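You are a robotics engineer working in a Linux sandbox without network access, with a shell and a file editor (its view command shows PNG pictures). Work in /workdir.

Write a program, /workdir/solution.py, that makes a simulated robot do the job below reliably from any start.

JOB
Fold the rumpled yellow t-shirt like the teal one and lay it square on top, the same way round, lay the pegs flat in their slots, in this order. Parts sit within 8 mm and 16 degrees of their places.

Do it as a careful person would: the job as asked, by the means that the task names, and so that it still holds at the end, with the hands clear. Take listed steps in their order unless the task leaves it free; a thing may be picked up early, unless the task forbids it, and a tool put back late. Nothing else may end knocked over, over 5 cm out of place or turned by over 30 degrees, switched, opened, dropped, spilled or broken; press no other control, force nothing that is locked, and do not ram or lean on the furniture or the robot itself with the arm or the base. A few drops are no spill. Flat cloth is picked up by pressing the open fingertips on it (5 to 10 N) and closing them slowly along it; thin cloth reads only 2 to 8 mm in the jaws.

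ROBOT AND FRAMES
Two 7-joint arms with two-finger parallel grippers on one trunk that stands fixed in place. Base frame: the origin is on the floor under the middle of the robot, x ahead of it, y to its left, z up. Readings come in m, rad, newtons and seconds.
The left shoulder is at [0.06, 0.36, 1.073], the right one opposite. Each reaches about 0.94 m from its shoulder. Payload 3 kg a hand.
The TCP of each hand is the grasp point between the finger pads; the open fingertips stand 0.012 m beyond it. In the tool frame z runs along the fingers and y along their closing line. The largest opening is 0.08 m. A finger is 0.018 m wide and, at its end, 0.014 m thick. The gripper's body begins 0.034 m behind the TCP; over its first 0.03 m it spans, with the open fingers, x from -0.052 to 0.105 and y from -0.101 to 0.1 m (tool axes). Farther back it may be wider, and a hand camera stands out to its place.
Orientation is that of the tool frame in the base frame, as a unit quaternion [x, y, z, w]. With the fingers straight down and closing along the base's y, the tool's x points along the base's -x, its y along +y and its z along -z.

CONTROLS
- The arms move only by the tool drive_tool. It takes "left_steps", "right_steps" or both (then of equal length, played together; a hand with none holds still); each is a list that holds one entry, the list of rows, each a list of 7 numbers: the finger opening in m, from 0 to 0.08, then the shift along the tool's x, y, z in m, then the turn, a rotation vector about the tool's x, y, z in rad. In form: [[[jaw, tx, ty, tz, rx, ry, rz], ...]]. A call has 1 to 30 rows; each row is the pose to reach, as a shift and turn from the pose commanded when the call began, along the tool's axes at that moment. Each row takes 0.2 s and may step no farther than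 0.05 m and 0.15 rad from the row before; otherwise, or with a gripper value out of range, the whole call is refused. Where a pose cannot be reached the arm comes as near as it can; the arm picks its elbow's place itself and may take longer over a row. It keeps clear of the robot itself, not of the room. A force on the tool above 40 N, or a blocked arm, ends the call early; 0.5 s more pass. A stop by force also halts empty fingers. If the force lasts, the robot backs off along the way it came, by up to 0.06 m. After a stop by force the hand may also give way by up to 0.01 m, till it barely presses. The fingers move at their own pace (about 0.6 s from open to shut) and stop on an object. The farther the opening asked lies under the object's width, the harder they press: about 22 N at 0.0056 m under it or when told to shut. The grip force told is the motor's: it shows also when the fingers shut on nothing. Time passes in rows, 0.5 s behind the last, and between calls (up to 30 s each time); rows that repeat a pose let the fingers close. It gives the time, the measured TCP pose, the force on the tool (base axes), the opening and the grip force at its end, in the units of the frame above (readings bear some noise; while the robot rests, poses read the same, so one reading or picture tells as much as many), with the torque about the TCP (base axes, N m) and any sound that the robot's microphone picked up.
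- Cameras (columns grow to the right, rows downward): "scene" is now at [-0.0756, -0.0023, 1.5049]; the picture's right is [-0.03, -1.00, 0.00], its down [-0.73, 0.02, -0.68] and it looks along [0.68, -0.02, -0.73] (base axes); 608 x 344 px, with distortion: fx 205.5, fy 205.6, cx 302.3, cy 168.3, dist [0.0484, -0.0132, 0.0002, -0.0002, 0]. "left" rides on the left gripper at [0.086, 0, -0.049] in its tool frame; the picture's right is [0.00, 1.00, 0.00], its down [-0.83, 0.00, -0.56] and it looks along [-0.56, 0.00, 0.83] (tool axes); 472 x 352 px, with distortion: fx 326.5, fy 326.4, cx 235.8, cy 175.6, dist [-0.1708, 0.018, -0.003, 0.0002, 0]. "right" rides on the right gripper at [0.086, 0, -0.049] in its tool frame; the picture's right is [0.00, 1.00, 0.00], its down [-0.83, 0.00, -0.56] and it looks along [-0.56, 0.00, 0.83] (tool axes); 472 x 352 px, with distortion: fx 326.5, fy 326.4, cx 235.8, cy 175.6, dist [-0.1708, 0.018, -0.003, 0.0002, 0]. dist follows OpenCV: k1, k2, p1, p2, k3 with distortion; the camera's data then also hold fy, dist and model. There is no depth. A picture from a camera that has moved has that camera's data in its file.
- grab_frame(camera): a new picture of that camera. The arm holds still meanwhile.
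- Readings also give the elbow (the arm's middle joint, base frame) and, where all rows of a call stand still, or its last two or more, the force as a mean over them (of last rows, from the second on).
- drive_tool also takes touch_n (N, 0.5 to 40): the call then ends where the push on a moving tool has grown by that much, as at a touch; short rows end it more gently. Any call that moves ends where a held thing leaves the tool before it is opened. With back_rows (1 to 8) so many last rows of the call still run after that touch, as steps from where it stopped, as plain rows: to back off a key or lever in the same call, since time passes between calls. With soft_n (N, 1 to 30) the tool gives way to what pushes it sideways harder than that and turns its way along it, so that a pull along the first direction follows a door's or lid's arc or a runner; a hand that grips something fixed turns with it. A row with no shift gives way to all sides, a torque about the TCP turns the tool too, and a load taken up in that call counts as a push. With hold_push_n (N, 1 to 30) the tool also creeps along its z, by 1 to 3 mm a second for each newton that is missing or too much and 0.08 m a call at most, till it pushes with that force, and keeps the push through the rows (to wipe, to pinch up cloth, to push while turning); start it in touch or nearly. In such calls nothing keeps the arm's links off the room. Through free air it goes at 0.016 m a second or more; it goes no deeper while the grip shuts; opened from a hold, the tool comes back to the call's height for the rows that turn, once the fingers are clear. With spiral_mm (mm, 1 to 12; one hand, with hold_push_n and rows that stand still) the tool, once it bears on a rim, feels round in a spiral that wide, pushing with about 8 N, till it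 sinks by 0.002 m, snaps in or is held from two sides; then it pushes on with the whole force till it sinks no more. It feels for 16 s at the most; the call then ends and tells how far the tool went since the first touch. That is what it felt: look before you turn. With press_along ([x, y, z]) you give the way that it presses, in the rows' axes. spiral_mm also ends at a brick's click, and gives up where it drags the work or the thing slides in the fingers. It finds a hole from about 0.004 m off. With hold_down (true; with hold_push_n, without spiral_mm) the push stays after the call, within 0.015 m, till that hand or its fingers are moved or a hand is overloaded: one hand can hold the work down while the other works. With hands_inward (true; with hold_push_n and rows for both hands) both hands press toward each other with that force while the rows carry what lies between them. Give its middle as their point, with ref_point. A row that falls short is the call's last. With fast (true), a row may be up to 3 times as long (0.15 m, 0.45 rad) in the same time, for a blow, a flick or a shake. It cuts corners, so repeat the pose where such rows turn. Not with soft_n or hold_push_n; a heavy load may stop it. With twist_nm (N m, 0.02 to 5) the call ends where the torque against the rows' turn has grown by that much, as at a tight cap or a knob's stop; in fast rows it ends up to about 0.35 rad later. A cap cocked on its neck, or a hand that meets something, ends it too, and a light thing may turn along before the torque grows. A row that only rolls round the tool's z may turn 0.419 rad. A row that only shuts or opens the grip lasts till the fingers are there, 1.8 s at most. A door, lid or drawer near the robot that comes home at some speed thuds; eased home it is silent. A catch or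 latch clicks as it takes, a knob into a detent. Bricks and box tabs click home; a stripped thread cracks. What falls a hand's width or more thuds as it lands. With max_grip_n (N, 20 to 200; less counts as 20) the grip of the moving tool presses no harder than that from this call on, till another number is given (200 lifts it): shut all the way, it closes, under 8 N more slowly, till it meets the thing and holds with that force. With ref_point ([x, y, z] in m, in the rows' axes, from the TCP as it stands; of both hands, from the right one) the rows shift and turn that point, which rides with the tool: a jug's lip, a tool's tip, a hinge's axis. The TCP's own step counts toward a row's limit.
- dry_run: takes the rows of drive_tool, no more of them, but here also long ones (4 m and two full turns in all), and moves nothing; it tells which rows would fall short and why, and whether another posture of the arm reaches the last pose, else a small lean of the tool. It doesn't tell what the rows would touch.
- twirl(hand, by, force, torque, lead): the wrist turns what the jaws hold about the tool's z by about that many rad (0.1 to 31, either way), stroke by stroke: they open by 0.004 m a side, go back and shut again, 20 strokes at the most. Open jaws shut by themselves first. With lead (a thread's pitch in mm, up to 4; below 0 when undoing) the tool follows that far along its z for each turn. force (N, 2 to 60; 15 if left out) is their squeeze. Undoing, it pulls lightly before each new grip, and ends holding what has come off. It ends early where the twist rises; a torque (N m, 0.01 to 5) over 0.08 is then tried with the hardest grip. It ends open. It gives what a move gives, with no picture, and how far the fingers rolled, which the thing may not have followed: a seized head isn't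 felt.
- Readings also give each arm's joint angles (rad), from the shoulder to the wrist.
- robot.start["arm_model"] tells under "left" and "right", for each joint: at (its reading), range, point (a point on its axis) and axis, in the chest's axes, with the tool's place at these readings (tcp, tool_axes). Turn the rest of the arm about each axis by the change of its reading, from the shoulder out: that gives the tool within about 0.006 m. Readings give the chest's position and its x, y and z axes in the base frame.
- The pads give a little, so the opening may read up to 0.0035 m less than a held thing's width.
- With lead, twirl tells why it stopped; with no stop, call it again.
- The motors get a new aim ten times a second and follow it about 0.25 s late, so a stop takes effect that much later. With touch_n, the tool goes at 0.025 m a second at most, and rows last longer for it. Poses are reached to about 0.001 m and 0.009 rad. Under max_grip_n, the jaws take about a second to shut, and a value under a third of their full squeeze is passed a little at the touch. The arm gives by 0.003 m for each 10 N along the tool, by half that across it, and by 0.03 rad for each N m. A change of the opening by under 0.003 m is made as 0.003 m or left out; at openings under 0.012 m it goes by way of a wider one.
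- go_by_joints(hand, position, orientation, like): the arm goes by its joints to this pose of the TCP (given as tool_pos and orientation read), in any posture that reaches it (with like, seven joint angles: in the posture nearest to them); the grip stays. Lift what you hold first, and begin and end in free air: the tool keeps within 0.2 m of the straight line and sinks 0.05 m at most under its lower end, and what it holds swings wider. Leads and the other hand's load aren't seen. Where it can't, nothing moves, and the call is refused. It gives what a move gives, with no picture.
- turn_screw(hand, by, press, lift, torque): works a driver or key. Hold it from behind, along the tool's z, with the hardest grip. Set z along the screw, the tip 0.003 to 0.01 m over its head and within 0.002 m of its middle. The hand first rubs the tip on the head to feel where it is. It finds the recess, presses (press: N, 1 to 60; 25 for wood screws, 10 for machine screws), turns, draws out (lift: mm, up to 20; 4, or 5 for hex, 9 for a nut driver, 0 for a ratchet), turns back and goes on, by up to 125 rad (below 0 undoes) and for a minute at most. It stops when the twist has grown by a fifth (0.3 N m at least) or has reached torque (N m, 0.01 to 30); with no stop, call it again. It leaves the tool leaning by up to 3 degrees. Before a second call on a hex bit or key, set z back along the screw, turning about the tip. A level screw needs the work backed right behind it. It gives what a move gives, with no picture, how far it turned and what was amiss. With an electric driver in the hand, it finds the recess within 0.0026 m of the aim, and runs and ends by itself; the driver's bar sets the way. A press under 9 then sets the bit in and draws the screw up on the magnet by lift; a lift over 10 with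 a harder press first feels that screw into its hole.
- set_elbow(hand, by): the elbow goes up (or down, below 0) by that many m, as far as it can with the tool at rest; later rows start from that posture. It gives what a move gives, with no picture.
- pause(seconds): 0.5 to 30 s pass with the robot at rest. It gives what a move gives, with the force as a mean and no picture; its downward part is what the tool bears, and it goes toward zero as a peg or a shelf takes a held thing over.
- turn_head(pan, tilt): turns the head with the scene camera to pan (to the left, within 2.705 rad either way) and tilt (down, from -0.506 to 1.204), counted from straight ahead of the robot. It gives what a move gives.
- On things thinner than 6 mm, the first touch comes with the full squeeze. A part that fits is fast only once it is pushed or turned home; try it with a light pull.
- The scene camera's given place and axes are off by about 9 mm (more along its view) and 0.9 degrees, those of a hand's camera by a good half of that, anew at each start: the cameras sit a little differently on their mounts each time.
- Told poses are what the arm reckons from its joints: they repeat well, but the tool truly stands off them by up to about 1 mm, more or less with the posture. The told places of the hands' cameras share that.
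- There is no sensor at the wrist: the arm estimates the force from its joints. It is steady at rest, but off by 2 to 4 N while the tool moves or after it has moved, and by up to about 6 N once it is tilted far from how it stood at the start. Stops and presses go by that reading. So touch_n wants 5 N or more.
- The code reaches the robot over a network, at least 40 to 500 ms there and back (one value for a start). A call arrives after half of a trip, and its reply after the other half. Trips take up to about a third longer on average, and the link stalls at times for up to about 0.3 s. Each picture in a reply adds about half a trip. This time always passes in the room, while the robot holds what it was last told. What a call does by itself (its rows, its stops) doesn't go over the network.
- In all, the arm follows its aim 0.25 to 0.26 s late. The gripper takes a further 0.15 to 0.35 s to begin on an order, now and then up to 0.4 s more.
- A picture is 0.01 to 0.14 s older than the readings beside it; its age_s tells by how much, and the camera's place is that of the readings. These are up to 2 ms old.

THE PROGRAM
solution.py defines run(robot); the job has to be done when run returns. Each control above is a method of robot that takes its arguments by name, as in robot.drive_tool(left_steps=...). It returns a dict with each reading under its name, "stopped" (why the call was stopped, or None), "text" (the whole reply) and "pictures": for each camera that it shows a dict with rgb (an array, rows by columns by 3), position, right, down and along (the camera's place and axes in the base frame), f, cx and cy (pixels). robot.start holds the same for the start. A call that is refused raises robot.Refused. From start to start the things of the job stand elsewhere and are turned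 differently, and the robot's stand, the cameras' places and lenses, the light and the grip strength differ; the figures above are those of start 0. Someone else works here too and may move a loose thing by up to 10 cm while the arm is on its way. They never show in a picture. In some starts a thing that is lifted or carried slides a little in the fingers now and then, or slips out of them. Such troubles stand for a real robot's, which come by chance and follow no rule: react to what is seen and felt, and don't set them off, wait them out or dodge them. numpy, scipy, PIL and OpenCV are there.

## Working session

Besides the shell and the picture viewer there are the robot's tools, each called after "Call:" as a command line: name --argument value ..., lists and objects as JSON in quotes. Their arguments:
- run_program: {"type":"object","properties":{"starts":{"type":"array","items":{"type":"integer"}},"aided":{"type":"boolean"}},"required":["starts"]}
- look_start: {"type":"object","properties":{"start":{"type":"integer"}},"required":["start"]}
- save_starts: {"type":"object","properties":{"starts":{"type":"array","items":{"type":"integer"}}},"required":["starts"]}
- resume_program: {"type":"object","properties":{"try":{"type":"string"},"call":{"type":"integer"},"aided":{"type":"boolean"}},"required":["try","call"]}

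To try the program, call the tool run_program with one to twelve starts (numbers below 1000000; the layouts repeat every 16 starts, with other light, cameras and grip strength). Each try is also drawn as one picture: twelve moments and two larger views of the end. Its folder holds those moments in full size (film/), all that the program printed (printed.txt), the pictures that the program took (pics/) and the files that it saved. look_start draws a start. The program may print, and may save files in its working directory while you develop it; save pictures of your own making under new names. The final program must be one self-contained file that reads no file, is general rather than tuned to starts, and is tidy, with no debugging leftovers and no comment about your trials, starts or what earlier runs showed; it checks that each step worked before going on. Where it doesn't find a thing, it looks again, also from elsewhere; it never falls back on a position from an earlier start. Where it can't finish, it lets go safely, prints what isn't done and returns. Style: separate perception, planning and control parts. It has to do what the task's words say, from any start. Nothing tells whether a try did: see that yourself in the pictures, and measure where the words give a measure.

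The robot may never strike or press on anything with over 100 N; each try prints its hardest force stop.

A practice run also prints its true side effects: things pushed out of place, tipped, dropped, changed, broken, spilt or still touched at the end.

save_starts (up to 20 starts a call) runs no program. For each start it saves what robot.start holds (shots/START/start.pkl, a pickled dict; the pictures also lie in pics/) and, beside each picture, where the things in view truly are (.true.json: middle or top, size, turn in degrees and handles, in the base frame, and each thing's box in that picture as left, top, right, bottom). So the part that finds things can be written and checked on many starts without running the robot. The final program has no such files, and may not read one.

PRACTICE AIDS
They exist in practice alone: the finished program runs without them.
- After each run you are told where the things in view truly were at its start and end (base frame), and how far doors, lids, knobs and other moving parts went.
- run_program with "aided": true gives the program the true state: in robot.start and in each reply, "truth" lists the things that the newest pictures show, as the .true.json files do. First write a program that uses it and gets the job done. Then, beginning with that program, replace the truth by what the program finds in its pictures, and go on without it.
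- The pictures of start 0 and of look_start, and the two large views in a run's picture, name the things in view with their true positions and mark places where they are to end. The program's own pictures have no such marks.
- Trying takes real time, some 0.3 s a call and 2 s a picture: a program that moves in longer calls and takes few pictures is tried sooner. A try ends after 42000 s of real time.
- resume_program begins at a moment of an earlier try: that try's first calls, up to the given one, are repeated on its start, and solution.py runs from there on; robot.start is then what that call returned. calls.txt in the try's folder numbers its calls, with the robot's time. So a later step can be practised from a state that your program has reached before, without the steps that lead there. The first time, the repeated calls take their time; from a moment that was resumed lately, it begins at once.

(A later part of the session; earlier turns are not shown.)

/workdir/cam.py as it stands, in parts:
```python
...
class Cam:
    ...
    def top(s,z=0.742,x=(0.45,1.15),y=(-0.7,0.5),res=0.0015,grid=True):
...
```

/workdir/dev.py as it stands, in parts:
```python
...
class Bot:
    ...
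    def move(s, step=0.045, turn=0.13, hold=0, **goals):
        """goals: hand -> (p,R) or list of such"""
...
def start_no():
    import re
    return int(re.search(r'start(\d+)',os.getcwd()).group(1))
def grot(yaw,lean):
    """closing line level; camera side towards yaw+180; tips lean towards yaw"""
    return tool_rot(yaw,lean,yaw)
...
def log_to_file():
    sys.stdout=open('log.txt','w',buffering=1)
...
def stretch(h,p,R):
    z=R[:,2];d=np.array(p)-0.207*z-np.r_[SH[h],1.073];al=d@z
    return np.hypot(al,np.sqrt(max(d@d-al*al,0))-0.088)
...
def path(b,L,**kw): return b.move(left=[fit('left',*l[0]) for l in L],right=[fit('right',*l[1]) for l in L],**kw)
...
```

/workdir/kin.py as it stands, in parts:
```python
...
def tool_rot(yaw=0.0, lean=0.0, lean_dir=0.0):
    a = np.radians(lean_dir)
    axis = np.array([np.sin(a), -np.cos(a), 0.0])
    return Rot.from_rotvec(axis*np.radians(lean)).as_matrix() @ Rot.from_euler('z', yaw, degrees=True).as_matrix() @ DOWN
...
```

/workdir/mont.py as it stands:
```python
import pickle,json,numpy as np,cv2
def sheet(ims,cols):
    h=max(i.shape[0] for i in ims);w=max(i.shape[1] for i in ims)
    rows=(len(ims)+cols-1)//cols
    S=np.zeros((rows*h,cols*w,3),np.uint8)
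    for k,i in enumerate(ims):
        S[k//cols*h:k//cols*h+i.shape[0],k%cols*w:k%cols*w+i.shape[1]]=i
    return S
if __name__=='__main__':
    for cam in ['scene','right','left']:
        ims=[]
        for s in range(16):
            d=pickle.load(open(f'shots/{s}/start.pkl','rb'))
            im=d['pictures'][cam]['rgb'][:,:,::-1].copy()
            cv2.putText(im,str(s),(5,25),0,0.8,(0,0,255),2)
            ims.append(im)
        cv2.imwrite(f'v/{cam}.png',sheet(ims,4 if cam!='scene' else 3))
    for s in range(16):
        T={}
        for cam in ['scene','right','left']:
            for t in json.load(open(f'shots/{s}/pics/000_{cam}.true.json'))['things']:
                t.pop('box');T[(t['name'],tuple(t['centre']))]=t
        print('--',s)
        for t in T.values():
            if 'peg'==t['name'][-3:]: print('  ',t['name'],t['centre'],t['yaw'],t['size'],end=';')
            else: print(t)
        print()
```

```bash
cd /workdir; cat base11.py; cat cam.py; cat kin.py | head -120; cat show.py; cat st.py
```

```text
import sys; sys.path.insert(0,'/workdir')
from dev import *
def run(robot):
    log_to_file()
    b = Bot(robot); s=start_no(); print(time.strftime('%X'))
    b.move(right=([0.62,-0.45,1.08],grot(0,-15)));teal=thing(robot.grab_frame(camera='right'),'folded teal');print(teal)
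    RL=grot(-30,18);RR=grot(10,20)
    b.jaw={'left':.035,'right':.035}
    b.move(left=([0.70,0.0,0.92],RL),right=([0.82,-0.24,0.92],RR))
    pinch2(b,{'left':((0.762,-0.043),RL),'right':((0.875,-0.222),RR)},0.035,n=1)
    yc=-0.06
    def both(x,z,w,lean,yaw=25): return ([x,yc+w/2,z],grot(-yaw,lean)),([x,yc-w/2,z],grot(yaw,lean))
    path(b,[(([0.74,0.0,0.85],RL),([0.82,-0.24,0.85],RR)),both(0.58,1.15,0.36,15),both(0.48,1.12,0.43,10),both(0.50,0.98,0.43,10),both(0.66,0.86,0.43,10,15),both(0.88,0.80,0.42,25,5)])
    b.grip(left=0.04,right=0.04);b.jaw['right']=0.08
    b.move(left=[([0.84,0.17,0.92],None),([0.55,0.25,1.0],grot(0,0))],right=[([0.84,-0.29,0.92],None),([0.50,-0.10,1.12],grot(0,-8))])
    b.grab('right')
    c=np.array(b.truth['own_corners'])[:2,:2];c=c[np.argsort(-c[:,1])]
    u=(c[0]-c[1])/np.linalg.norm(c[0]-c[1]);v=np.array([u[1],-u[0]]);yaw=np.degrees(np.arctan2(v[1],v[0]));mid=c.mean(0)
    g={'left':(mid+u*0.095+v*0.014,grot(yaw,0)),'right':(c[1]+0.02*u+0.02*v,grot(yaw+45,0))}
    pinch2(b,g,0.035,n=1,above=0.08)
    w=np.linalg.norm(g['left'][0]-g['right'][0])-0.015
    Y={'left':0.02,'right':0.02-w}
    def hem(x,z,lean): return tuple(([x,Y[h],z],tool_rot(a,lean,0)) for h,a in zip(H,(0,45)))
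    path(b,[hem(0.62,0.88,0),hem(0.70,1.22,10),hem(0.80,1.20,30),hem(0.76,1.08,30),hem(0.56,0.86,25),hem(0.38,0.775,0)])
    b.grip(right=0.04);b.jaw['right']=0.08
    b.move(right=[(b.pose('right')[0]+[0,-.04,.12],None),([0.55,-0.17,1.10],grot(0,-10))])
    b.grab('right')
    neck=np.array(b.truth['neck'][:2]);ph=b.pose('left')[0][:2]
    d=neck-ph;ang=np.arctan2(d[1],d[0])+np.arcsin(0.09/np.linalg.norm(d));v=np.array([np.cos(ang),np.sin(ang)]);u=np.array([-v[1],v[0]])
    sp=neck+0.095*u-0.028*v
    pinch2(b,{'right':(sp,fit('right',[*sp,.755],grot(np.degrees(ang),0))[1])},0.03,n=1,above=0.1)
    L=np.linalg.norm(sp-ph);ym=-0.055
    def line(x,y,h,yaw,lean=0):
        e=np.array([np.cos(np.radians(yaw)),np.sin(np.radians(yaw)),0])*L/2;m=np.array([x,y,0.752+h]);R=tool_rot(yaw,lean,0)
        return (m-e,R),(m+e,R)
    m=(sp+ph)/2
    path(b,[line(m[0],m[1],0.15,np.degrees(ang)),line(0.58,-0.02,0.28,-25),line(0.60,ym,0.36,-55),line(0.66,ym,0.38,-90),line(0.84,ym,0.37,-90,25)])
    P=[(0.80,0.275,25),(0.74,0.215,25),(0.58,0.165,10),(0.62,0.17,0),(0.68,0.15,0),(0.74,0.105,0),(0.778,0.05,0),(0.79,0.015,0)]
    path(b,[line(x-0.025,ym,h,-90,l) for x,h,l in P[:-4]],step=0.035)
    path(b,[line(x-0.025,ym,h,-90,l) for x,h,l in P[-4:]],step=0.03)
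    b.grip(left=0.025,right=0.025)
    b.move(left=(b.pose('left')[0]+[0,0.02,.08],None),right=(b.pose('right')[0]+[0,-0.02,.08],None))
    b.jaw={'right':0.08,'left':0.08}
    b.move(left=([0.60,0.20,1.0],grot(-70,40)),right=([0.58,-0.07,1.05],grot(0,-15)))
    cam=b.grab('right')
    neck=np.array(b.truth['neck'][:2]);yf=neck[1]+0.215
    X=np.arange(0.555,0.9,0.001);uv=cam.project(np.c_[X,X*0+yf,X*0+0.748]).astype(np.float32)
    px=cv2.remap(cam.rgb,uv[None,:,0],uv[None,:,1],cv2.INTER_LINEAR)[0].astype(float);q=(px[:,1]-px[:,2])/px.sum(1)
    X=X[q>0.62*np.median(q[-50:])+0.38*np.percentile(q,80)];x0,x1=X.min(),X.max();xc=(x0+x1)/2;print('strip',x0,x1,yf)
    R0=grot(0,0);RL=grot(0,40)
    def rel(**d): b.move(**{h:(b.pose(h)[0]+v,None) for h,v in d.items()},step=0.03)
    def lpinch():
        p,_=tip_pose((x0+0.02,yf),RL,0.745);b.jaw['left']=0.08
        b.move(left=[([0.50,0.10,0.92],RL),(p+[-0.04,0,0.05],RL),(p+[0,0,0.015],RL),(p+[0,0,0.004],RL)])
        b.rows({'left':[(*b.pose('left'),j) for j in(0.08,0.04,0)]},hold_push_n=7,press_along=[float(x) for x in RL.T@[0,0,-1]])
    def laway():
        b.grip(left=0.025);p,R=b.pose('left');b.move(left=[(p-0.05*R[:,2],R),([0.50,0.10,0.92],R),([0.60,0.20,1.0],grot(-70,40))])
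    def slide(z,push=False):
        b.grip(right=0.025);b.move(right=[([b.pose('right')[0][0],yf,z],R0),([xc,yf,z],R0)],step=0.025);b.grab('right');b.grab('left')
        if push: b.move(right=([xc,yf,0.762],R0));b.grip(right=0,hold_push_n=7)
        else: b.grip(right=0)
    def rpinch(x,op): pinch2(b,{'right':((x,yf),R0)},op,n=2,z=0.745,above=0.06);b.grab('left')
    if s in(0,1,2):
        rpinch(xc+0.05,[0.05,0.08,0.05][s]);b.grip(right=0.025);rel(right=[0,0,0.05]);b.grab('left')
        rpinch(xc-0.05,0.08)
        if s==2: rel(right=[0,0,0.015])
        slide(0.785 if s==2 else 0.772,push=s<2)
    elif s in(3,4,5):
        rpinch(xc+0.04,0.08);rel(right=[0,0,[0.015,0.03,0.06][s-3]]);b.grab('left');slide([0.775,0.785,0.80][s-3])
    elif s in(6,7,8,9,10):
        rpinch(x1-0.025,0.08);lpinch()
        if s==10:
            def two(y,h,roll):
                Q=Rot.from_euler('x',-roll,degrees=True).as_matrix()
                return ([x0+0.02,y,0.757+h],Q@RL),([x1-0.025,y,0.757+h],Q@R0)
            path(b,[two(yf,0.2,0),two(yf-0.1,0.2,0),two(yf-0.1,0.16,10),two(yf,0.08,25),two(yf+0.07,0.025,30)],step=0.035)
            b.grip(left=0.03,right=0.03);b.move(**{h:(b.pose(h)[0]-0.06*b.pose(h)[1][:,2],None) for h in H})
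            b.jaw={'right':0.08,'left':0.08}
            b.move(left=[([0.50,0.15,0.92],RL),([0.60,0.24,1.0],grot(-70,40))],right=([0.58,-0.03,1.05],grot(0,-15)));b.grab('right')
            yf=np.array(b.truth['corners'])[:,1].max()-0.02;rpinch(xc,0.05)
        else:
            h=[0.001,0.02,0.02,0.05][s-6];rel(left=[0,0,h],right=[0,0,h]);b.grab('right')
            if s<8: laway();b.grab('left');slide(0.772+h*0.5,push=s==6)
            else: slide(0.76+h);laway()
    else: rpinch(xc+0.03,0.08)
    psi=teal['yaw']+90;a=np.array([np.cos(np.radians(psi)),np.sin(np.radians(psi)),0]);c=np.array([*teal['centre'][:2],0.80])
    def at(d,h,lean): return fit('right',c+a*d+[0,0,h],tool_rot(90+psi,lean,psi))
    b.move(right=([*b.pose('right')[0][:2],1.02],None),step=0.03);b.grab('left')
    b.move(right=[at(0.0,0.24,0),at(0.15,0.22,25)])
    b.grab('scene')
    b.move(right=[at(0.15,0.18,25),at(0.02,0.08,30),at(-0.085,0.025,30)],step=0.03)
    b.grip(right=0.03)
    p,R=b.pose('right');b.move(right=[(p-0.05*R[:,2],R),(p-0.05*R[:,2]+[0,0,.08],R)]);b.jaw['right']=0.08
    b.move(right=([0.66,c[1],1.02],grot(0,-15)))
    b.grab('right')
    print(time.strftime('%X'))
import numpy as np, cv2, json
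class Cam:
    def __init__(s,p):
        s.rgb=p['rgb'];s.pos=np.array(p['position'],float)
        R=np.array([p['right'],p['down'],p['along']],float);u,_,v=np.linalg.svd(R);s.R=u@v
        s.K=np.array([[p['f'],0,p['cx']],[0,p.get('fy',p['f']),p['cy']],[0,0,1.]]);s.d=np.array(p.get('dist',[0]*5),float)
    def project(s,P):
        Q=(np.asarray(P,float)-s.pos)@s.R.T
        z=np.maximum(Q[...,2],1e-6);x=Q[...,0]/z;y=Q[...,1]/z;r2=x*x+y*y
        k1,k2,p1,p2,k3=s.d;g=1+k1*r2+k2*r2**2+k3*r2**3
        u=s.K[0,0]*(x*g+2*p1*x*y+p2*(r2+2*x*x))+s.K[0,2];v=s.K[1,1]*(y*g+p1*(r2+2*y*y)+2*p2*x*y)+s.K[1,2]
        bad=(r2>(1.6 if s.K[0,0]>320 else 3.5))|(Q[...,2]<=0)
        return np.stack([np.where(bad,-1e4,u),np.where(bad,-1e4,v)],-1)
    def rays(s,uv):
        n=cv2.undistortPoints(np.asarray(uv,float).reshape(-1,1,2),s.K,s.d).reshape(-1,2)
        return np.c_[n,np.ones(len(n))]@s.R
    def at_z(s,uv,z):
        r=s.rays(uv);return s.pos+r*((z-s.pos[2])/r[:,2])[:,None]
    def top(s,z=0.742,x=(0.45,1.15),y=(-0.7,0.5),res=0.0015,grid=True):
        X,Y=np.meshgrid(np.arange(x[1],x[0],-res),np.arange(y[1],y[0],-res),indexing='ij')
        uv=s.project(np.stack([X,Y,np.full_like(X,z)],-1)).astype(np.float32)
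        im=cv2.remap(s.rgb,uv[...,0],uv[...,1],cv2.INTER_CUBIC)[:,:,::-1].copy()
        if grid:
            for gx in np.arange(np.ceil(x[0]*10)/10,x[1],.1):
                cv2.putText(im,f'{gx:.1f}',(0,int((x[1]-gx)/res)+4),0,.4,(255,255,255))
                for gy in np.arange(np.ceil(y[0]*10)/10,y[1],.1):
                    cv2.drawMarker(im,(int((y[1]-gy)/res),int((x[1]-gx)/res)),(255,0,0),0,7)
            for gy in np.arange(np.ceil(y[0]*10)/10,y[1],.1):
                cv2.putText(im,f'{gy:.1f}',(int((y[1]-gy)/res)-12,12),0,.4,(255,255,255))
        return im
def loadcam(f):
    f=f.replace('.png','');p=json.load(open(f+'.json'));p['rgb']=cv2.imread(f+'.png')[:,:,::-1].copy();return Cam(p)
import numpy as np, pickle
from scipy.spatial.transform import Rotation as Rot
DOWN = np.diag([-1.0, 1.0, -1.0])
def tool_rot(yaw=0.0, lean=0.0, lean_dir=0.0):
    a = np.radians(lean_dir)
    axis = np.array([np.sin(a), -np.cos(a), 0.0])
    return Rot.from_rotvec(axis*np.radians(lean)).as_matrix() @ Rot.from_euler('z', yaw, degrees=True).as_matrix() @ DOWN
def rod(a,t):
    K=np.array([[0,-a[2],a[1]],[a[2],0,-a[0]],[-a[1],a[0],0]])
    return np.eye(3)+np.sin(t)*K+(1-np.cos(t))*K@K
class Kin:
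    def __init__(s,m,chest):
        s.at=np.array(m['at']);s.rng=np.array(m['range']);s.pt=np.array(m['point'])+chest
        s.ax=np.array(m['axis']);s.ax/=np.linalg.norm(s.ax,axis=1)[:,None]
        s.tcp=np.array(m['tcp'])+chest;s.R=Rot.from_matrix(np.array(m['tool_axes']).T).as_matrix()
    def fk(s,q):
        R=np.eye(3);t=np.zeros(3);P=[];A=[]
        for i in range(7):
            P.append(R@s.pt[i]+t);A.append(R@s.ax[i])
            r=rod(s.ax[i],q[i]-s.at[i])
            t=t+R@(s.pt[i]-r@s.pt[i]);R=R@r
        return R@s.tcp+t,R@s.R,np.array(P),np.array(A)
    def ik(s,p,R,q0=None,it=80):
        q=np.array(s.at if q0 is None else q0,float)
        for _ in range(it):
            x,Rx,P,A=s.fk(q)
            e=np.r_[p-x,0.3*Rot.from_matrix(R@Rx.T).as_rotvec()]
            if np.linalg.norm(e)<2e-4:break
            J=np.r_[np.cross(A,x-P).T,0.3*A.T]
            free=np.ones(7)
            for _ in range(2):
                Jf=J*free
                dq=Jf.T@np.linalg.solve(Jf@Jf.T+1e-4*np.eye(6),e)
                free[((q<=s.rng[:,0]+.051)&(dq<0))|((q>=s.rng[:,1]-.051)&(dq>0))]=0
            dq*=min(1,0.3/np.abs(dq).max())
            q=np.clip(q+dq,s.rng[:,0]+.05,s.rng[:,1]-.05)
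        return q,np.linalg.norm(e)
def load():
    d=pickle.load(open('/workdir/shots/0/start.pkl','rb'))
    return {h:Kin(d['arm_model'][h],np.array(d['chest position'])) for h in('left','right')}
if __name__=='__main__':
    K=load()
    for lean in [0,15,30,45]:
        print('lean',lean)
        for y in [0.36,0.2,0.1,0,-0.1,-0.2,-0.36,-0.5]:
            k=K['right'];q=k.ik(np.array([.55,y,.9]),tool_rot())[0];best=0
            for x in np.arange(.4,1.0,.01):
                ld=np.degrees(np.arctan2(y+.36,x-.06))
                q,e=k.ik(np.array([x,y,.752]),tool_rot(0,lean,ld),q)
                if e<1e-3:best=x
            print(y,round(best,2),end=' | ')
        print()
"""show.py RUN [raw|top] [slice] [starts]"""
import sys,glob,cv2,os,re
from cam import *
from mont import sheet
def dirs(run):
    if run=='-': run=os.path.basename(sorted(glob.glob('/workdir/runs/*'))[-1])[:3]
    return sorted(glob.glob(f'/workdir/runs/{int(run):03d}_*'),key=lambda d:int(re.search(r'start(\d+)',d).group(1)))
if __name__=='__main__':
    a=sys.argv[1:]+[None]*6
    mode=a[1] or 'raw';ims=[];n=0
    for d in dirs(a[0] or '-'):
        st=re.search(r'start(\d+)',d).group(1)
        if a[3] and a[3]!='-' and st not in a[3].split(','):continue
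        fs=[f for f in sorted(glob.glob(d+'/pics/*.png')) if '/000_' not in f]
        if a[2]: fs=[f for sl in a[2].split(',') for f in (lambda r:r if isinstance(r,list) else [r])(eval('fs['+sl+']'))]
        n=max(n,len(fs))
        for f in fs:
            if mode=='top': im=loadcam(f).top(x=(.45,1.15),y=(-.45,.35),res=.0017)
            elif mode=='front':
                c=loadcam(f);Z,Y=np.meshgrid(np.arange(1.4,.75,-.0017),np.arange(.3,-.45,-.0017),indexing='ij')
                uv=c.project(np.stack([Y*0+.58,Y,Z],-1)).astype(np.float32);im=cv2.remap(c.rgb,uv[...,0],uv[...,1],cv2.INTER_CUBIC)[:,:,::-1]
            else:
                im=cv2.imread(f)
                if 'scene' in f: im=im[:,68:540]
            im=im.copy();cv2.putText(im,st+':'+os.path.basename(f)[:-4],(30,30),0,.5,(0,0,255),1);ims.append(im)
    cv2.imwrite('/workdir/v/a.png',sheet(ims,int(a[4]) if a[4] else min(len(ims),4 if len(ims)>6 or len(ims)==4 else 3)))
import sys,cv2,glob,re,os
from show import dirs
from cam import *
from mont import sheet
# st.py RUN idx[,idx] x0 x1 y0 y1 z cols res : rectified top views of the idx-th right-camera picture
a=sys.argv;ims=[]
for d in dirs(a[1]):
    fs=[f for f in sorted(glob.glob(d+'/pics/*_right.png')) if '/000_' not in f]
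    for i in a[2].split(','):
        if int(i)>=len(fs):continue
        im=loadcam(fs[int(i)]).top(z=float(a[7]),x=(float(a[3]),float(a[4])),y=(float(a[5]),float(a[6])),res=float(a[9]))
        cv2.putText(im,re.search(r'start(\d+)',d).group(1),(30,40),0,.7,(0,0,255),2);ims.append(im)
cv2.imwrite('v/'+(a[10] if len(a)>10 else 'a')+'.png',sheet(ims,int(a[8])))
```

```bash
cd /workdir; ls runs | wc -l; ls runs/011_start0 runs/011_start0/pics; cat runs/011_start0/calls.txt | cut -c1-110; python st.py 11 3 0.52 0.92 -0.36 0.24 0.748 4 0.0016; cat shots/0/pics/000_scene.true.json | head -c 3000
```

```text
55
runs/011_start0:
calls.txt
film
film.png
log.txt
pics
printed.txt
solution.py

runs/011_start0/pics:
000_left.json
000_left.png
000_right.json
000_right.png
000_scene.json
000_scene.png
002_right.json
002_right.png
013_right.json
013_right.png
021_right.json
021_right.png
036_right.json
036_right.png
040_left.json
040_left.png
043_left.json
043_left.png
047_left.json
047_left.png
051_right.json
051_right.png
052_left.json
052_left.png
057_left.json
057_left.png
060_scene.json
060_scene.png
066_right.json
066_right.png
1 3.5 s drive_tool
2 3.8 s grab_frame
3 7.5 s drive_tool
4 10.3 s drive_tool
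5 13.1 s drive_tool
6 20.7 s drive_tool
7 22.9 s drive_tool
8 27.0 s drive_tool
9 27.3 s grab_frame
10 30.6 s drive_tool
11 32.3 s drive_tool
12 39.7 s drive_tool
13 41.1 s drive_tool
14 44.0 s drive_tool
15 44.3 s grab_frame
16 47.5 s drive_tool
17 53.5 s drive_tool
18 59.4 s drive_tool
19 63.2 s drive_tool
20 66.2 s drive_tool
21 72.0 s drive_tool
22 73.4 s drive_tool
23 77.6 s drive_tool
24 77.9 s grab_frame
25 81.6 s drive_tool
26 88.8 s drive_tool
27 89.2 s grab_frame
28 91.8 s drive_tool
29 93.0 s drive_tool
30 93.3 s grab_frame
31 95.5 s drive_tool
32 98.5 s drive_tool
33 98.8 s grab_frame
34 101.1 s drive_tool
35 102.6 s drive_tool
36 102.9 s grab_frame
37 103.3 s grab_frame
38 104.5 s drive_tool
39 107.0 s drive_tool
40 109.6 s drive_tool
41 109.9 s grab_frame
42 114.5 s drive_tool
43 114.8 s grab_frame
44 118.2 s drive_tool
45 119.6 s drive_tool
46 121.2 s drive_tool
47 124.8 s drive_tool
48 125.2 s grab_frame
{"time_s": 0.0, "things": [{"name": "yellow t-shirt", "centre": [0.821, -0.126, 0.772], "corners": [[0.868, -0.244, 0.748], [0.92, -0.17, 0.742], [0.75, -0.026, 0.743], [0.72, -0.075, 0.744]], "top_z": 0.851, "own_corners": [[0.742, -0.13, 0.741], [0.814, -0.122, 0.741], [0.87, -0.224, 0.741], [0.766, -0.049, 0.741]], "lies_open": 0.21, "neck": [0.905, -0.148, 0.745], "box": [306, 140, 338, 156]}, {"name": "peg holder", "centre": [0.862, 0.3, 0.753], "size": [0.176, 0.094, 0.015], "yaw": -92.0, "tilt": 0, "foot_top_z": [0.746, 0.761], "box": [231, 134, 266, 146]}, {"name": "red peg", "centre": [0.747, 0.37, 0.754], "size": [0.074, 0.021, 0.016], "yaw": -8.0, "tilt": 0, "foot_top_z": [0.746, 0.762], "box": [229, 148, 237, 160]}, {"name": "red peg", "centre": [0.745, 0.304, 0.754], "size": [0.074, 0.021, 0.016], "yaw": -178.0, "tilt": 0, "foot_top_z": [0.746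, 0.762], "box": [242, 148, 247, 160]}, {"name": "red peg", "centre": [0.742, 0.238, 0.754], "size": [0.074, 0.021, 0.016], "yaw": 3.0, "tilt": 0, "foot_top_z": [0.746, 0.762], "box": [255, 148, 259, 160]}, {"name": "red peg", "centre": [0.643, 0.348, 0.754], "size": [0.074, 0.021, 0.016], "yaw": 167.0, "tilt": 0, "foot_top_z": [0.746, 0.762], "box": [227, 161, 236, 174]}, {"name": "red peg", "centre": [0.64, 0.268, 0.754], "size": [0.074, 0.021, 0.016], "yaw": -16.0, "tilt": 0, "foot_top_z": [0.746, 0.762], "box": [244, 161, 254, 174]}, {"name": "cork mat", "centre": [0.757, 0.304, 0.743], "size": [0.2, 0.32, 0.006], "yaw": -92.0, "tilt": 0, "foot_top_z": [0.74, 0.746], "box": [218, 135, 267, 176]}]}
```

View /workdir/v/a.png

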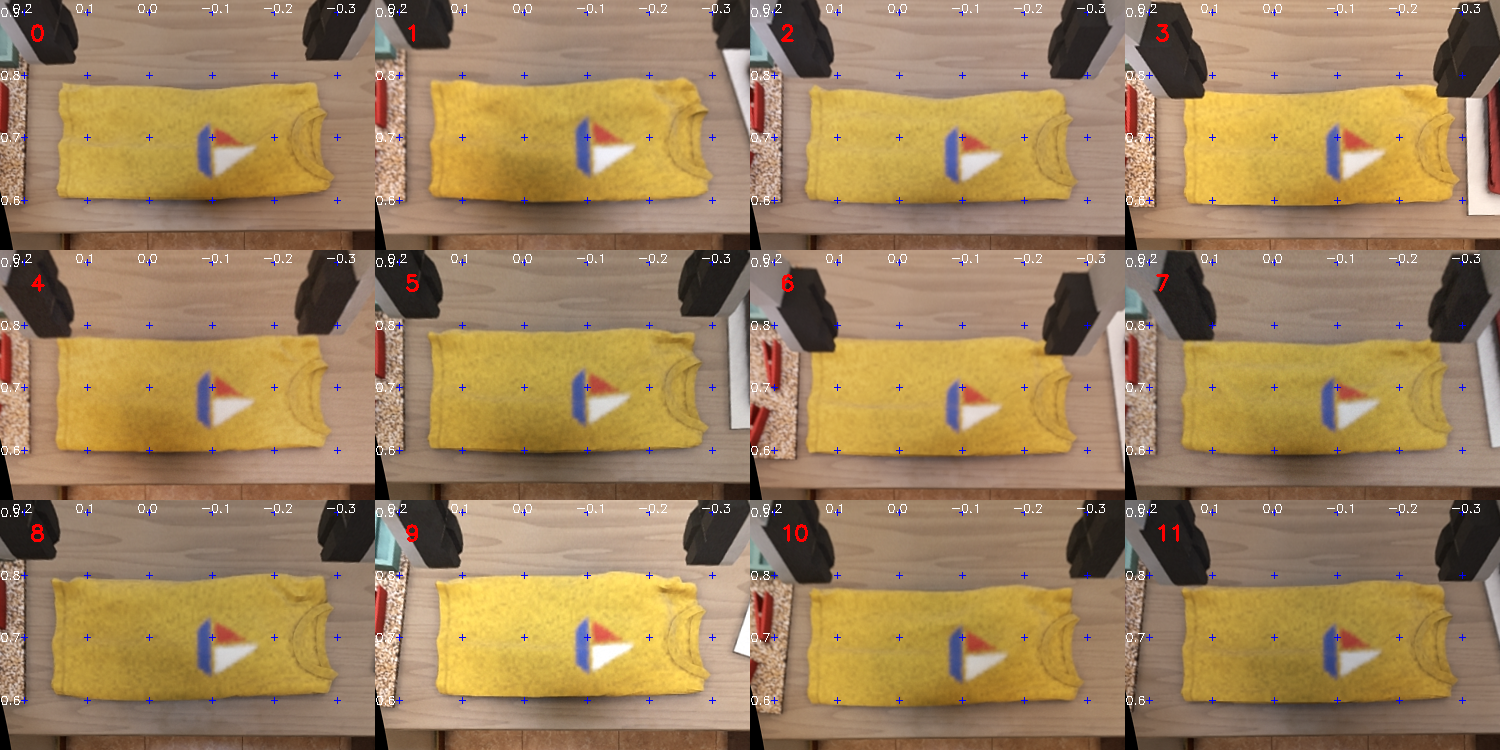

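View /workdir/start0/pics/000_scene.png

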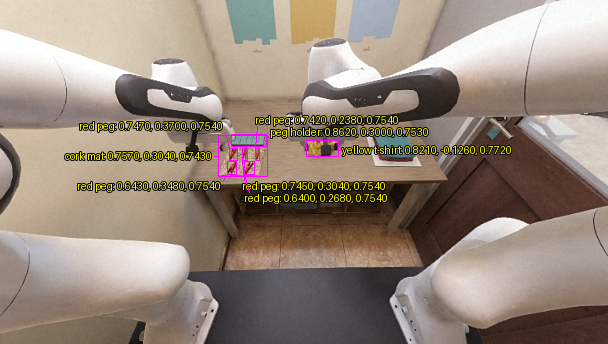

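```bash
cd /workdir; cat solution.py; cat runs/012_start0/log.txt | cut -c1-250 | head -40; cat runs/011_start10/log.txt | cut -c1-230 | head -40
```

```text
import sys; sys.path.insert(0,'/workdir')
from dev import *
def run(robot):
    log_to_file()
    b = Bot(robot); s=start_no()
    def look():
        b.move(right=[(b.pose('right')[0]+[0,0,0.1],None),([0.62,-0.45,1.08],grot(0,-15))]);rep=robot.grab_frame(camera='right')
        print([(t['name'][:10],t['centre'][:2],t['yaw']) for t in rep['truth'] if t['name'][:4] in('fold','whit')])
        bd=thing(rep,'white');psi=bd['yaw']+90;a=np.array([np.cos(np.radians(psi)),np.sin(np.radians(psi))])
        return np.array(bd['centre'][:2]),a,np.array([-a[1],a[0]]),psi
    c,a,u,psi=look()
    def drag(xy,R,z,F,d):
        p,_=tip_pose(xy,R,z+0.004);b.move(right=[(p+[0,0,0.1],R),(p+[0,0,0.015],R),(p,R)])
        dn=[float(x) for x in R.T@[0,0,-1]]
        b.rows({'right':[(*b.pose('right'),0.08)]*6},hold_push_n=F,press_along=dn)
        p,R=b.pose('right');n=int(np.linalg.norm(d)/0.008)+1
        b.rows({'right':[(p+np.r_[d,0]*k/n,R,0.08) for k in range(1,n+1)]},hold_push_n=F,press_along=dn)
    def push(sg,d):
        R=grot(psi+90*sg,15);p,_=tip_pose(c-sg*u*0.135,R,0.7415)
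        b.move(right=[(p+[0,0,0.1],R),(p+[0,0,0.015],R),(p,R)],hold=1)
        b.move(right=(p+sg*np.r_[u,0]*(d+0.011),R),step=0.008)
        b.move(right=(b.pose('right')[0]-sg*np.r_[u,0]*0.01,R))
    if s in(0,1):
        for d in((-0.035,0),(0,0.04),(0.035,-0.04)):
            drag(c-a*0.131,grot(psi,15),0.746,[12,26][s],np.array(d));c,a,u,psi=look()
    elif s==2:
        for d in((-0.035,0),(0,0.06)):
            drag(c,grot(psi,0),0.788,8,np.array(d));c,a,u,psi=look()
    else:
        push(1,0.06);c,a,u,psi=look();push(-1,0.06);c,a,u,psi=look()
    y=0.09
    b.move(right=([0.52,-0.15,0.95],grot(0,25)),left=([0.745,y,0.95],grot(0,0)))
    b.move(left=([0.745,y,0.78],grot(0,0)))
    R=grot(0,[25,30,35,40][s%4])
    b.move(right=[([0.48,-0.1,0.85],R),([0.48,y,0.79],R)])
    for x in(0.54,0.57,0.59,0.61,0.63): b.move(right=([x,y,0.79],R))
    b.grab('scene')
    b.move(right=[([0.48,y,0.80],R),([0.48,-0.1,0.85],R)],left=([0.745,y,0.95],grot(0,0)))
[3.5] 14 rows 11s   | r [ 0.62  -0.451  1.08 ] err 1mm 0deg F[-1.1, -1.1, -1.0] o0.0799 e-0.36,1.36
[('folded tea', [0.782, -0.5], -91.0), ('folded red', [0.78, -0.499], -94.0), ('white laun', [0.779, -0.497], -93.0)]
[6.5] 8 rows 7s   | r [ 0.644 -0.49   0.763] err 1mm 0deg F[0.1, -1.0, -0.1] o0.0799 e-0.39,1.27
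[8.6] 6 rows 10s  {'hold_push_n': 12, 'press_along': [0.25881904510252074, -1.861401512741968e-18, 0.9659258262890681]} | r [ 0.644 -0.49   0.76 ] err 3mm 0deg F[-1.7, 0.0, 12.0] o0.0799 e-0.39,1.27
[10.4] 5 rows 10s  {'hold_push_n': 12, 'press_along': [0.25881904510252074, -1.861401512741968e-18, 0.9659258262890681]} | r [ 0.612 -0.491  0.759] err 3mm 1deg F[4.3, 0.7, 10.4] o0.0799 e-0.41,1.28
[13.7] 9 rows 12s   | r [ 0.62  -0.445  1.072] err 9mm 1deg F[-0.3, -0.2, -1.6] o0.0799 e-0.36,1.36
[('folded tea', [0.753, -0.488], -87.0), ('folded red', [0.753, -0.483], -89.0), ('white laun', [0.75, -0.485], -88.0)]
[17.4] 8 rows 8s   | r [ 0.616 -0.488  0.764] err 1mm 0deg F[0.0, -0.2, -0.6] o0.0799 e-0.40,1.29
[19.4] 6 rows 8s  {'hold_push_n': 12, 'press_along': [0.2588190451025207, 1.1496804748983963e-18, 0.9659258262890682]} | r [ 0.617 -0.488  0.76 ] err 4mm 0deg F[-2.0, 0.4, 12.1] o0.0799 e-0.40,1.28
[21.4] 6 rows 14s  {'hold_push_n': 12, 'press_along': [0.2588190451025207, 1.1496804748983963e-18, 0.9659258262890682]} | r [ 0.618 -0.449  0.76 ] err 1mm 0deg F[0.3, -1.7, 12.0] o0.0799 e-0.38,1.28
[24.2] 8 rows 9s   | r [ 0.62  -0.451  1.073] err 7mm 1deg F[-0.7, -1.2, -0.5] o0.0799 e-0.36,1.36
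[('folded tea', [0.754, -0.449], -87.0), ('folded red', [0.754, -0.445], -89.0), ('white laun', [0.751, -0.446], -88.0)]
[27.2] 8 rows 9s   | r [ 0.618 -0.45   0.764] err 1mm 0deg F[-0.8, -0.5, -1.3] o0.0799 e-0.37,1.29
[29.2] 6 rows 9s  {'hold_push_n': 12, 'press_along': [0.2588190451025207, 1.1496804748983963e-18, 0.9659258262890682]} | r [ 0.618 -0.451  0.76 ] err 4mm 0deg F[-1.2, 0.9, 10.9] o0.0797 e-0.38,1.28
[31.4] 7 rows 12s  {'hold_push_n': 12, 'press_along': [0.2588190451025207, 1.1496804748983963e-18, 0.9659258262890682]} | r [ 0.653 -0.489  0.76 ] err 2mm 0deg F[-2.3, 2.6, 12.5] o0.0797 e-0.39,1.27
[34.9] 9 rows 11s   | r [ 0.62  -0.451  1.073] err 7mm 0deg F[-1.3, -1.5, -1.0] o0.0799 e-0.36,1.36
[('folded tea', [0.789, -0.488], -87.0), ('folded red', [0.788, -0.484], -90.0), ('white laun', [0.786, -0.485], -88.0)]
[38.1] 9 rows 8s   | r [ 0.52  -0.149  0.95 ] err 1mm 0deg F[-0.1, 0.4, -0.2] o0.0799 e-0.33,1.39 | l [0.745 0.089 0.949] err 2mm 0deg F[-1.7, -1.0, 1.8] o0.0799 e0.28,1.26
[39.9] 4 rows 6s   | l [0.745 0.09  0.78 ] err 0mm 0deg F[0.1, -0.2, 0.9] o0.0799 e0.27,1.18
[43.1] 8 rows 8s   | r [0.48  0.088 0.791] err 2mm 0deg F[1.3, 0.1, -0.7] o0.0799 e-0.19,1.28
[45.0] 2 rows 5s   | r [0.539 0.091 0.79 ] err 2mm 0deg F[-0.1, 0.1, 0.1] o0.0799 e-0.19,1.26
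[46.2] 1 rows 4s   | r [0.57 0.09 0.79] err 0mm 0deg F[0.0, -0.2, -0.3] o0.0799 e-0.19,1.25
[47.5] 1 rows 3s   | r [0.59  0.089 0.79 ] err 1mm 0deg F[-1.0, -0.4, -0.5] o0.0799 e-0.19,1.24
[49.2] 1 rows 4s   | r [0.598 0.089 0.79 ] err 13mm 0deg F[-0.6, -0.4, -1.0] o0.0799 e-0.19,1.24
[50.3] 1 rows 2s   | r [0.598 0.09  0.79 ] err 32mm 0deg F[-0.6, -0.3, -1.0] o0.0799 e-0.19,1.24
[53.5] 9 rows 9s   | r [ 0.479 -0.1    0.848] err 2mm 0deg F[-0.1, -0.2, -1.3] o0.0799 e-0.28,1.36 | l [0.745 0.09  0.95 ] err 0mm 0deg F[-0.6, 0.0, 1.0] o0.0799 e0.28,1.26
21:29:49
[2.5] 9 rows 8s   | r [ 0.62 -0.45  1.08] err 0mm 0deg F[-1.4, 0.6, -0.5] o0.0802
{'name': 'folded teal t-shirt', 'centre': [0.766, -0.501, 0.777], 'size': [0.189, 0.229, 0.021], 'yaw': -89.0, 'tilt': 0, 'foot_top_z': [0.767, 0.788]}
[6.2] 10 rows 11s   | l [ 0.7   -0.     0.919] err 1mm 0deg F[-0.6, -1.6, -0.7] o0.035 | r [ 0.821 -0.24   0.92 ] err 1mm 0deg F[0.1, -0.6, -0.3] o0.0353
[8.3] 6 rows 62s   | l [ 0.759 -0.04   0.759] err 2mm 0deg F[-1.6, -0.7, 3.7] o0.035 | r [ 0.871 -0.223  0.759] err 2mm 0deg F[-0.2, 0.5, 2.2] o0.0353
[14.5] 2 rows 276s  {'hold_push_n': 7} | l [ 0.76  -0.042  0.758] err 1mm 0deg F[-3.5, -0.5, 6.4] o0.0027 | r [ 0.874 -0.222  0.757] err 3mm 0deg F[0.1, 1.2, 7.6] o0.0042
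[21.4] 30 rows 185s   | l [0.881 0.15  0.797] err 3mm 0deg F[-2.2, -1.3, -0.6] o0.0027 | r [ 0.88  -0.271  0.796] err 4mm 1deg F[-0.6, 0.0, 1.6] o0.0042
[23.2] 1 rows 56s   | l [0.88  0.15  0.798] err 1mm 0deg F[-2.5, -0.6, -0.9] o0.0395 | r [ 0.88  -0.271  0.796] err 0mm 0deg F[-0.6, -0.1, 0.5] o0.0399
[27.6] 13 rows 50s   | l [0.55  0.248 0.999] err 3mm 0deg F[0.2, 0.0, -1.5] o0.0395 | r [ 0.5   -0.098  1.12 ] err 2mm 0deg F[-1.6, 0.1, -0.5] o0.0802
   truth {'centre': [0.782, -0.058, 0.747], 'corners': [[0.582, -0.215, 0.752], [0.895, -0.286, 0.75], [0.905, 0.177, 0.75], [0.582, 0.1, 0.751]], 'top_z': 0.773, 'own_corners': [[0.582, 0.1, 0.751], [0.582, -0.215, 0.752], [0.878
[32.1] 11 rows 35s   | l [0.596 0.039 0.756] err 1mm 0deg F[0.0, -0.4, 1.0] o0.0346 | r [ 0.603 -0.197  0.756] err 2mm 0deg F[-0.2, 1.5, 1.5] o0.0346
[38.3] 2 rows 221s  {'hold_push_n': 7} | l [0.596 0.038 0.755] err 1mm 0deg F[0.2, -1.5, 7.3] o0.0065 | r [ 0.603 -0.195  0.755] err 2mm 0deg F[0.3, 2.4, 7.9] o0.0023
[45.3] 29 rows 346s   | l [0.379 0.019 0.773] err 2mm 0deg F[-0.5, -0.2, -0.9] o0.0038 | r [ 0.379 -0.199  0.773] err 3mm 1deg F[-0.5, 0.5, -0.3] o0.0019
[46.9] 1 rows 50s   | r [ 0.379 -0.199  0.773] err 1mm 0deg F[-0.7, 0.4, -0.3] o0.0399
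[50.1] 10 rows 110s   | r [ 0.55 -0.17  1.1 ] err 0mm 0deg F[-1.4, -0.5, -2.0] o0.0802
   truth {'centre': [0.57, -0.059, 0.726], 'corners': [[0.56, -0.251, 0.742], [0.76, -0.145, 0.742], [0.729, 0.083, 0.75], [0.36, 0.037, 0.72]], 'top_z': 0.771, 'own_corners': [[0.36, 0.037, 0.72], [0.444, -0.087, 0.556], [0.62, -
[54.0] 11 rows 101s   | r [0.73  0.008 0.755] err 2mm 0deg F[-1.2, 1.3, 1.3] o0.0304
[56.8] 2 rows 87s  {'hold_push_n': 7} | r [0.73  0.009 0.755] err 1mm 0deg F[-0.7, 1.0, 6.8] o0.0038
[62.7] 23 rows 252s   | l [0.841 0.12  1.119] err 3mm 0deg F[-1.7, -1.9, -1.3] o0.0034 | r [ 0.841 -0.229  1.118] err 5mm 1deg F[0.7, 0.2, 1.2] o0.0034
[66.6] 14 rows 133s   | l [0.596 0.121 0.922] err 1mm 0deg F[-1.0, 0.6, -1.6] o0.0034 | r [ 0.596 -0.229  0.922] err 2mm 0deg F[0.0, 0.9, -1.2] o0.0034
[69.9] 11 rows 86s   | l [0.765 0.12  0.767] err 0mm 0deg F[-0.4, 0.8, 0.7] o0.0034 | r [ 0.765 -0.232  0.768] err 2mm 0deg F[0.0, 0.5, 0.1] o0.0034
[71.5] 1 rows 53s   | l [0.765 0.12  0.767] err 0mm 0deg F[-0.4, 0.9, 0.4] o0.0255 | r [ 0.765 -0.232  0.767] err 0mm 0deg F[-0.1, 0.5, -0.4] o0.0243
[72.8] 2 rows 34s   | l [0.765 0.14  0.847] err 1mm 0deg F[-0.5, -0.5, -1.3] o0.0255 | r [ 0.765 -0.252  0.848] err 1mm 0deg F[-0.5, -0.5, -0.2] o0.0243
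[76.6] 13 rows 10s   | l [0.6 0.2 1. ] err 1mm 0deg F[0.4, -0.9, 1.0] o0.0802 | r [ 0.58  -0.068  1.048] err 2mm 0deg F[-1.6, 0.9, -1.0] o0.0802
   truth {'centre': [0.695, -0.082, 0.747], 'corners': [[0.607, -0.276, 0.744], [0.77, -0.263, 0.766], [0.78, 0.141, 0.745], [0.605, 0.146, 0.742]], 'top_z': 0.769, 'own_corners': [[0.747, 0.143, 0.742], [0.684, 0.145, 0.742], [0.
strip 0.5920000000000001 0.7730000000000002 -0.059000000000000025
[80.2] 10 rows 21s   | r [ 0.749 -0.059  0.76 ] err 1mm 0deg F[-1.3, 0.9, 1.3] o0.0802
[84.2] 3 rows 221s  {'hold_push_n': 7} | r [ 0.749 -0.058  0.757] err 4mm 0deg F[-0.1, -0.1, 7.1] o0.0076
   truth {'centre': [0.704, -0.075, 0.747], 'corners': [[0.768, -0.254, 0.742], [0.808, 0.095, 0.753], [0.632, 0.14, 0.742], [0.637, -0.265, 0.748]], 'top_z': 0.775, 'own_corners': [[0.77, 0.106, 0.742], [0.698, 0.133, 0.742], [0.
[87.5] 18 rows 115s stopped in row 1 (left hand): the arm was blocked (forearm on something outside); the commanded pose is now the measured one  | l [0.6   0.199 1.   ] err 350mm 70deg F[0.5, 1.1, -0.2] o0.0802
[90.0] 3 rows 129s  {'hold_push_n': 7, 'press_along': [0.6427876096865394, 0.0, 0.7660444431189781]} | l [0.6   0.199 0.997] err 4mm 0deg F[0.1, 1.6, 0.0] o0.0
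[91.2] 22 rows 55s stopped in row 1 (left hand): the arm was blocked (forearm on something outside); the commanded pose is now the measured one  | l [0.6   0.198 0.997] err 285mm 76deg F[0.0, 1.6, 0.3] o0.0 | r [ 0.749 -0.058  0.7
[92.8] 1 rows 62s   | l [0.6   0.199 0.997] err 1mm 0deg F[-0.3, 1.3, 0.8] o0.03 | r [ 0.749 -0.058  0.758] err 1mm 0deg F[-0.6, -0.4, 2.0] o0.0293
[94.2] 2 rows 44s stopped in row 2 (left hand): the arm was blocked; the commanded pose is now the measured one  | l [0.6   0.2   0.998] err 59mm 0deg F[0.0, 2.3, 1.2] o0.03 | r [ 0.748 -0.057  0.756] err 62mm 0deg F[1.8, -0.3, 14
[96.2] 20 rows 73s stopped in row 1 (left hand): the arm was blocked (forearm on something outside); the commanded pose is now the measured one  | l [0.6   0.2   0.998] err 40mm 2deg F[-0.3, 2.0, 1.5] o0.03 | r [ 0.748 -0.056  0.7
   truth {'centre': [0.703, -0.075, 0.747], 'corners': [[0.634, -0.269, 0.746], [0.766, -0.261, 0.742], [0.805, 0.104, 0.753], [0.631, 0.142, 0.742]], 'top_z': 0.774, 'own_corners': [[0.766, 0.113, 0.742], [0.698, 0.137, 0.742], [
[99.5] 8 rows 94s   | r [0.682 0.122 0.76 ] err 0mm 0deg F[-1.1, 0.5, 0.0] o0.0494
[106.5] 3 rows 199s  {'hold_push_n': 7} | r [0.683 0.122 0.757] err 3mm 0deg F[0.1, -0.1, 7.0] o0.008
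   truth {'centre': [0.702, -0.053, 0.748], 'corners': [[0.646, -0.258, 0.748], [0.779, -0.238, 0.742], [0.788, 0.153, 0.743], [0.627, 0.155, 0.743]], 'top_z': 0.768, 'own_corners': [[0.755, 0.156, 0.742], [0.7, 0.124, 0.741], [0.
[109.9] 9 rows 61s   | r [0.684 0.121 1.015] err 5mm 0deg F[0.1, 1.8, -0.8] o0.0076
```

```bash
cd /workdir; cat >> dev.py <<'EOF'
def unit(deg): return np.array([np.cos(np.radians(deg)),np.sin(np.radians(deg))])
def pair(xy,z,th,d,leanL,leanR,roll,flip=False):
    """left hand lies in direction th from the right one; tips roll towards th-90"""
    e=np.r_[unit(th),0];Q=Rot.from_rotvec(-e*np.radians(roll)).as_matrix();c=np.r_[xy,z]
    return (c+e*d/2,Q@tool_rot(th-180*flip,leanL,th+180)),(c-e*d/2,Q@tool_rot(th,leanR,th))
def rect(cam,z=0.748,x=(0.53,0.95),y=(-0.36,0.24),res=0.001):
    im=cam.top(z,x,y,res,False).astype(np.float32);ok=im.sum(2)>150
    q=cv2.GaussianBlur((im[...,1]-im[...,0])/(im.sum(2)+1),(0,0),1.5)
    hi=np.percentile(q[ok],95);lo=np.percentile(q[ok],20);m=((q>(hi+lo)/2)&ok).astype(np.uint8)
    m=cv2.morphologyEx(m,cv2.MORPH_OPEN,np.ones((7,7)))
    c=max(cv2.findContours(m,cv2.RETR_EXTERNAL,cv2.CHAIN_APPROX_NONE)[0],key=cv2.contourArea)[:,0]
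    P=np.c_[x[1]-c[:,1]*res,y[1]-c[:,0]*res];best=None
    for a in np.arange(-30,30,0.5):
        A=np.array([unit(a),unit(a+90)]);Q=P@A.T;l=np.percentile(Q,8,0);h=np.percentile(Q,92,0)
        e=np.minimum(np.minimum(abs(Q-l),abs(Q-h)).min(1),0.01).mean()
        if best is None or e<best[0]:best=(e,a,A,l,h,Q)
    e,a,A,l,h,Q=best
    print('rect',np.round((l+h)/2@A,3),np.round(h-l,3),a,'out',np.round(l-Q.min(0),3),np.round(Q.max(0)-h,3))
    return (l+h)/2@A,h-l,a,Q.min(0)-(l+h)/2
EOF
cat > solution.py <<'EOF'
import sys; sys.path.insert(0,'/workdir')
from dev import *
def run(robot):
    log_to_file()
    b = Bot(robot); s=start_no()
    dz=0.14
    d=[0.15,0.14,0.15,0.135][s%4];lr=[30,30,33,33][s%4];ll=[0,0,-4,0][s%4]
    c=np.array([0.74-d/2,-0.04])
    def P(*a,**k): return pair(*a,**k)
    l,r=P(c,0.757+dz,0,d,ll,lr,0)
    b.move(right=(r[0]+[-0.08,0,0.05],r[1]));b.move(left=l);b.move(right=r)
    for w in [P(c,1.0,0,d,ll,lr,0),P((0.69,0.0),1.0,30,d,4,lr-4,0),P((0.71,0.04),1.0,60,d,8,22,10),P((0.76,0.08),1.0,90,d,12,18,20),P((0.86,0.08),0.99,90,d,12,18,30),P((0.63,0.08),0.9,90,d,12,18,30)]:
        b.move(left=w[0],right=w[1])
    b.move(left=([0.62,0.25,1.0],grot(0,0)))
    for w in [P((0.63,0.08),0.9,90,d,10,10,15,True),P((0.66,0.0),1.02,95,d,15,5,20,True),P((0.845,-0.145),1.02,98,d,22,5,32,True),P((0.845,-0.145),0.98,98,d,22,5,32,True),P((0.72,-0.16),0.9,98,d,20,5,30,True),P((0.615,-0.18),0.88,98,d,20,5,30,True)]:
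        print(round(stretch('left',*w[0]),3),round(stretch('right',*w[1]),3));b.move(left=w[0],right=w[1])
EOF
```

```text
(no output)
```

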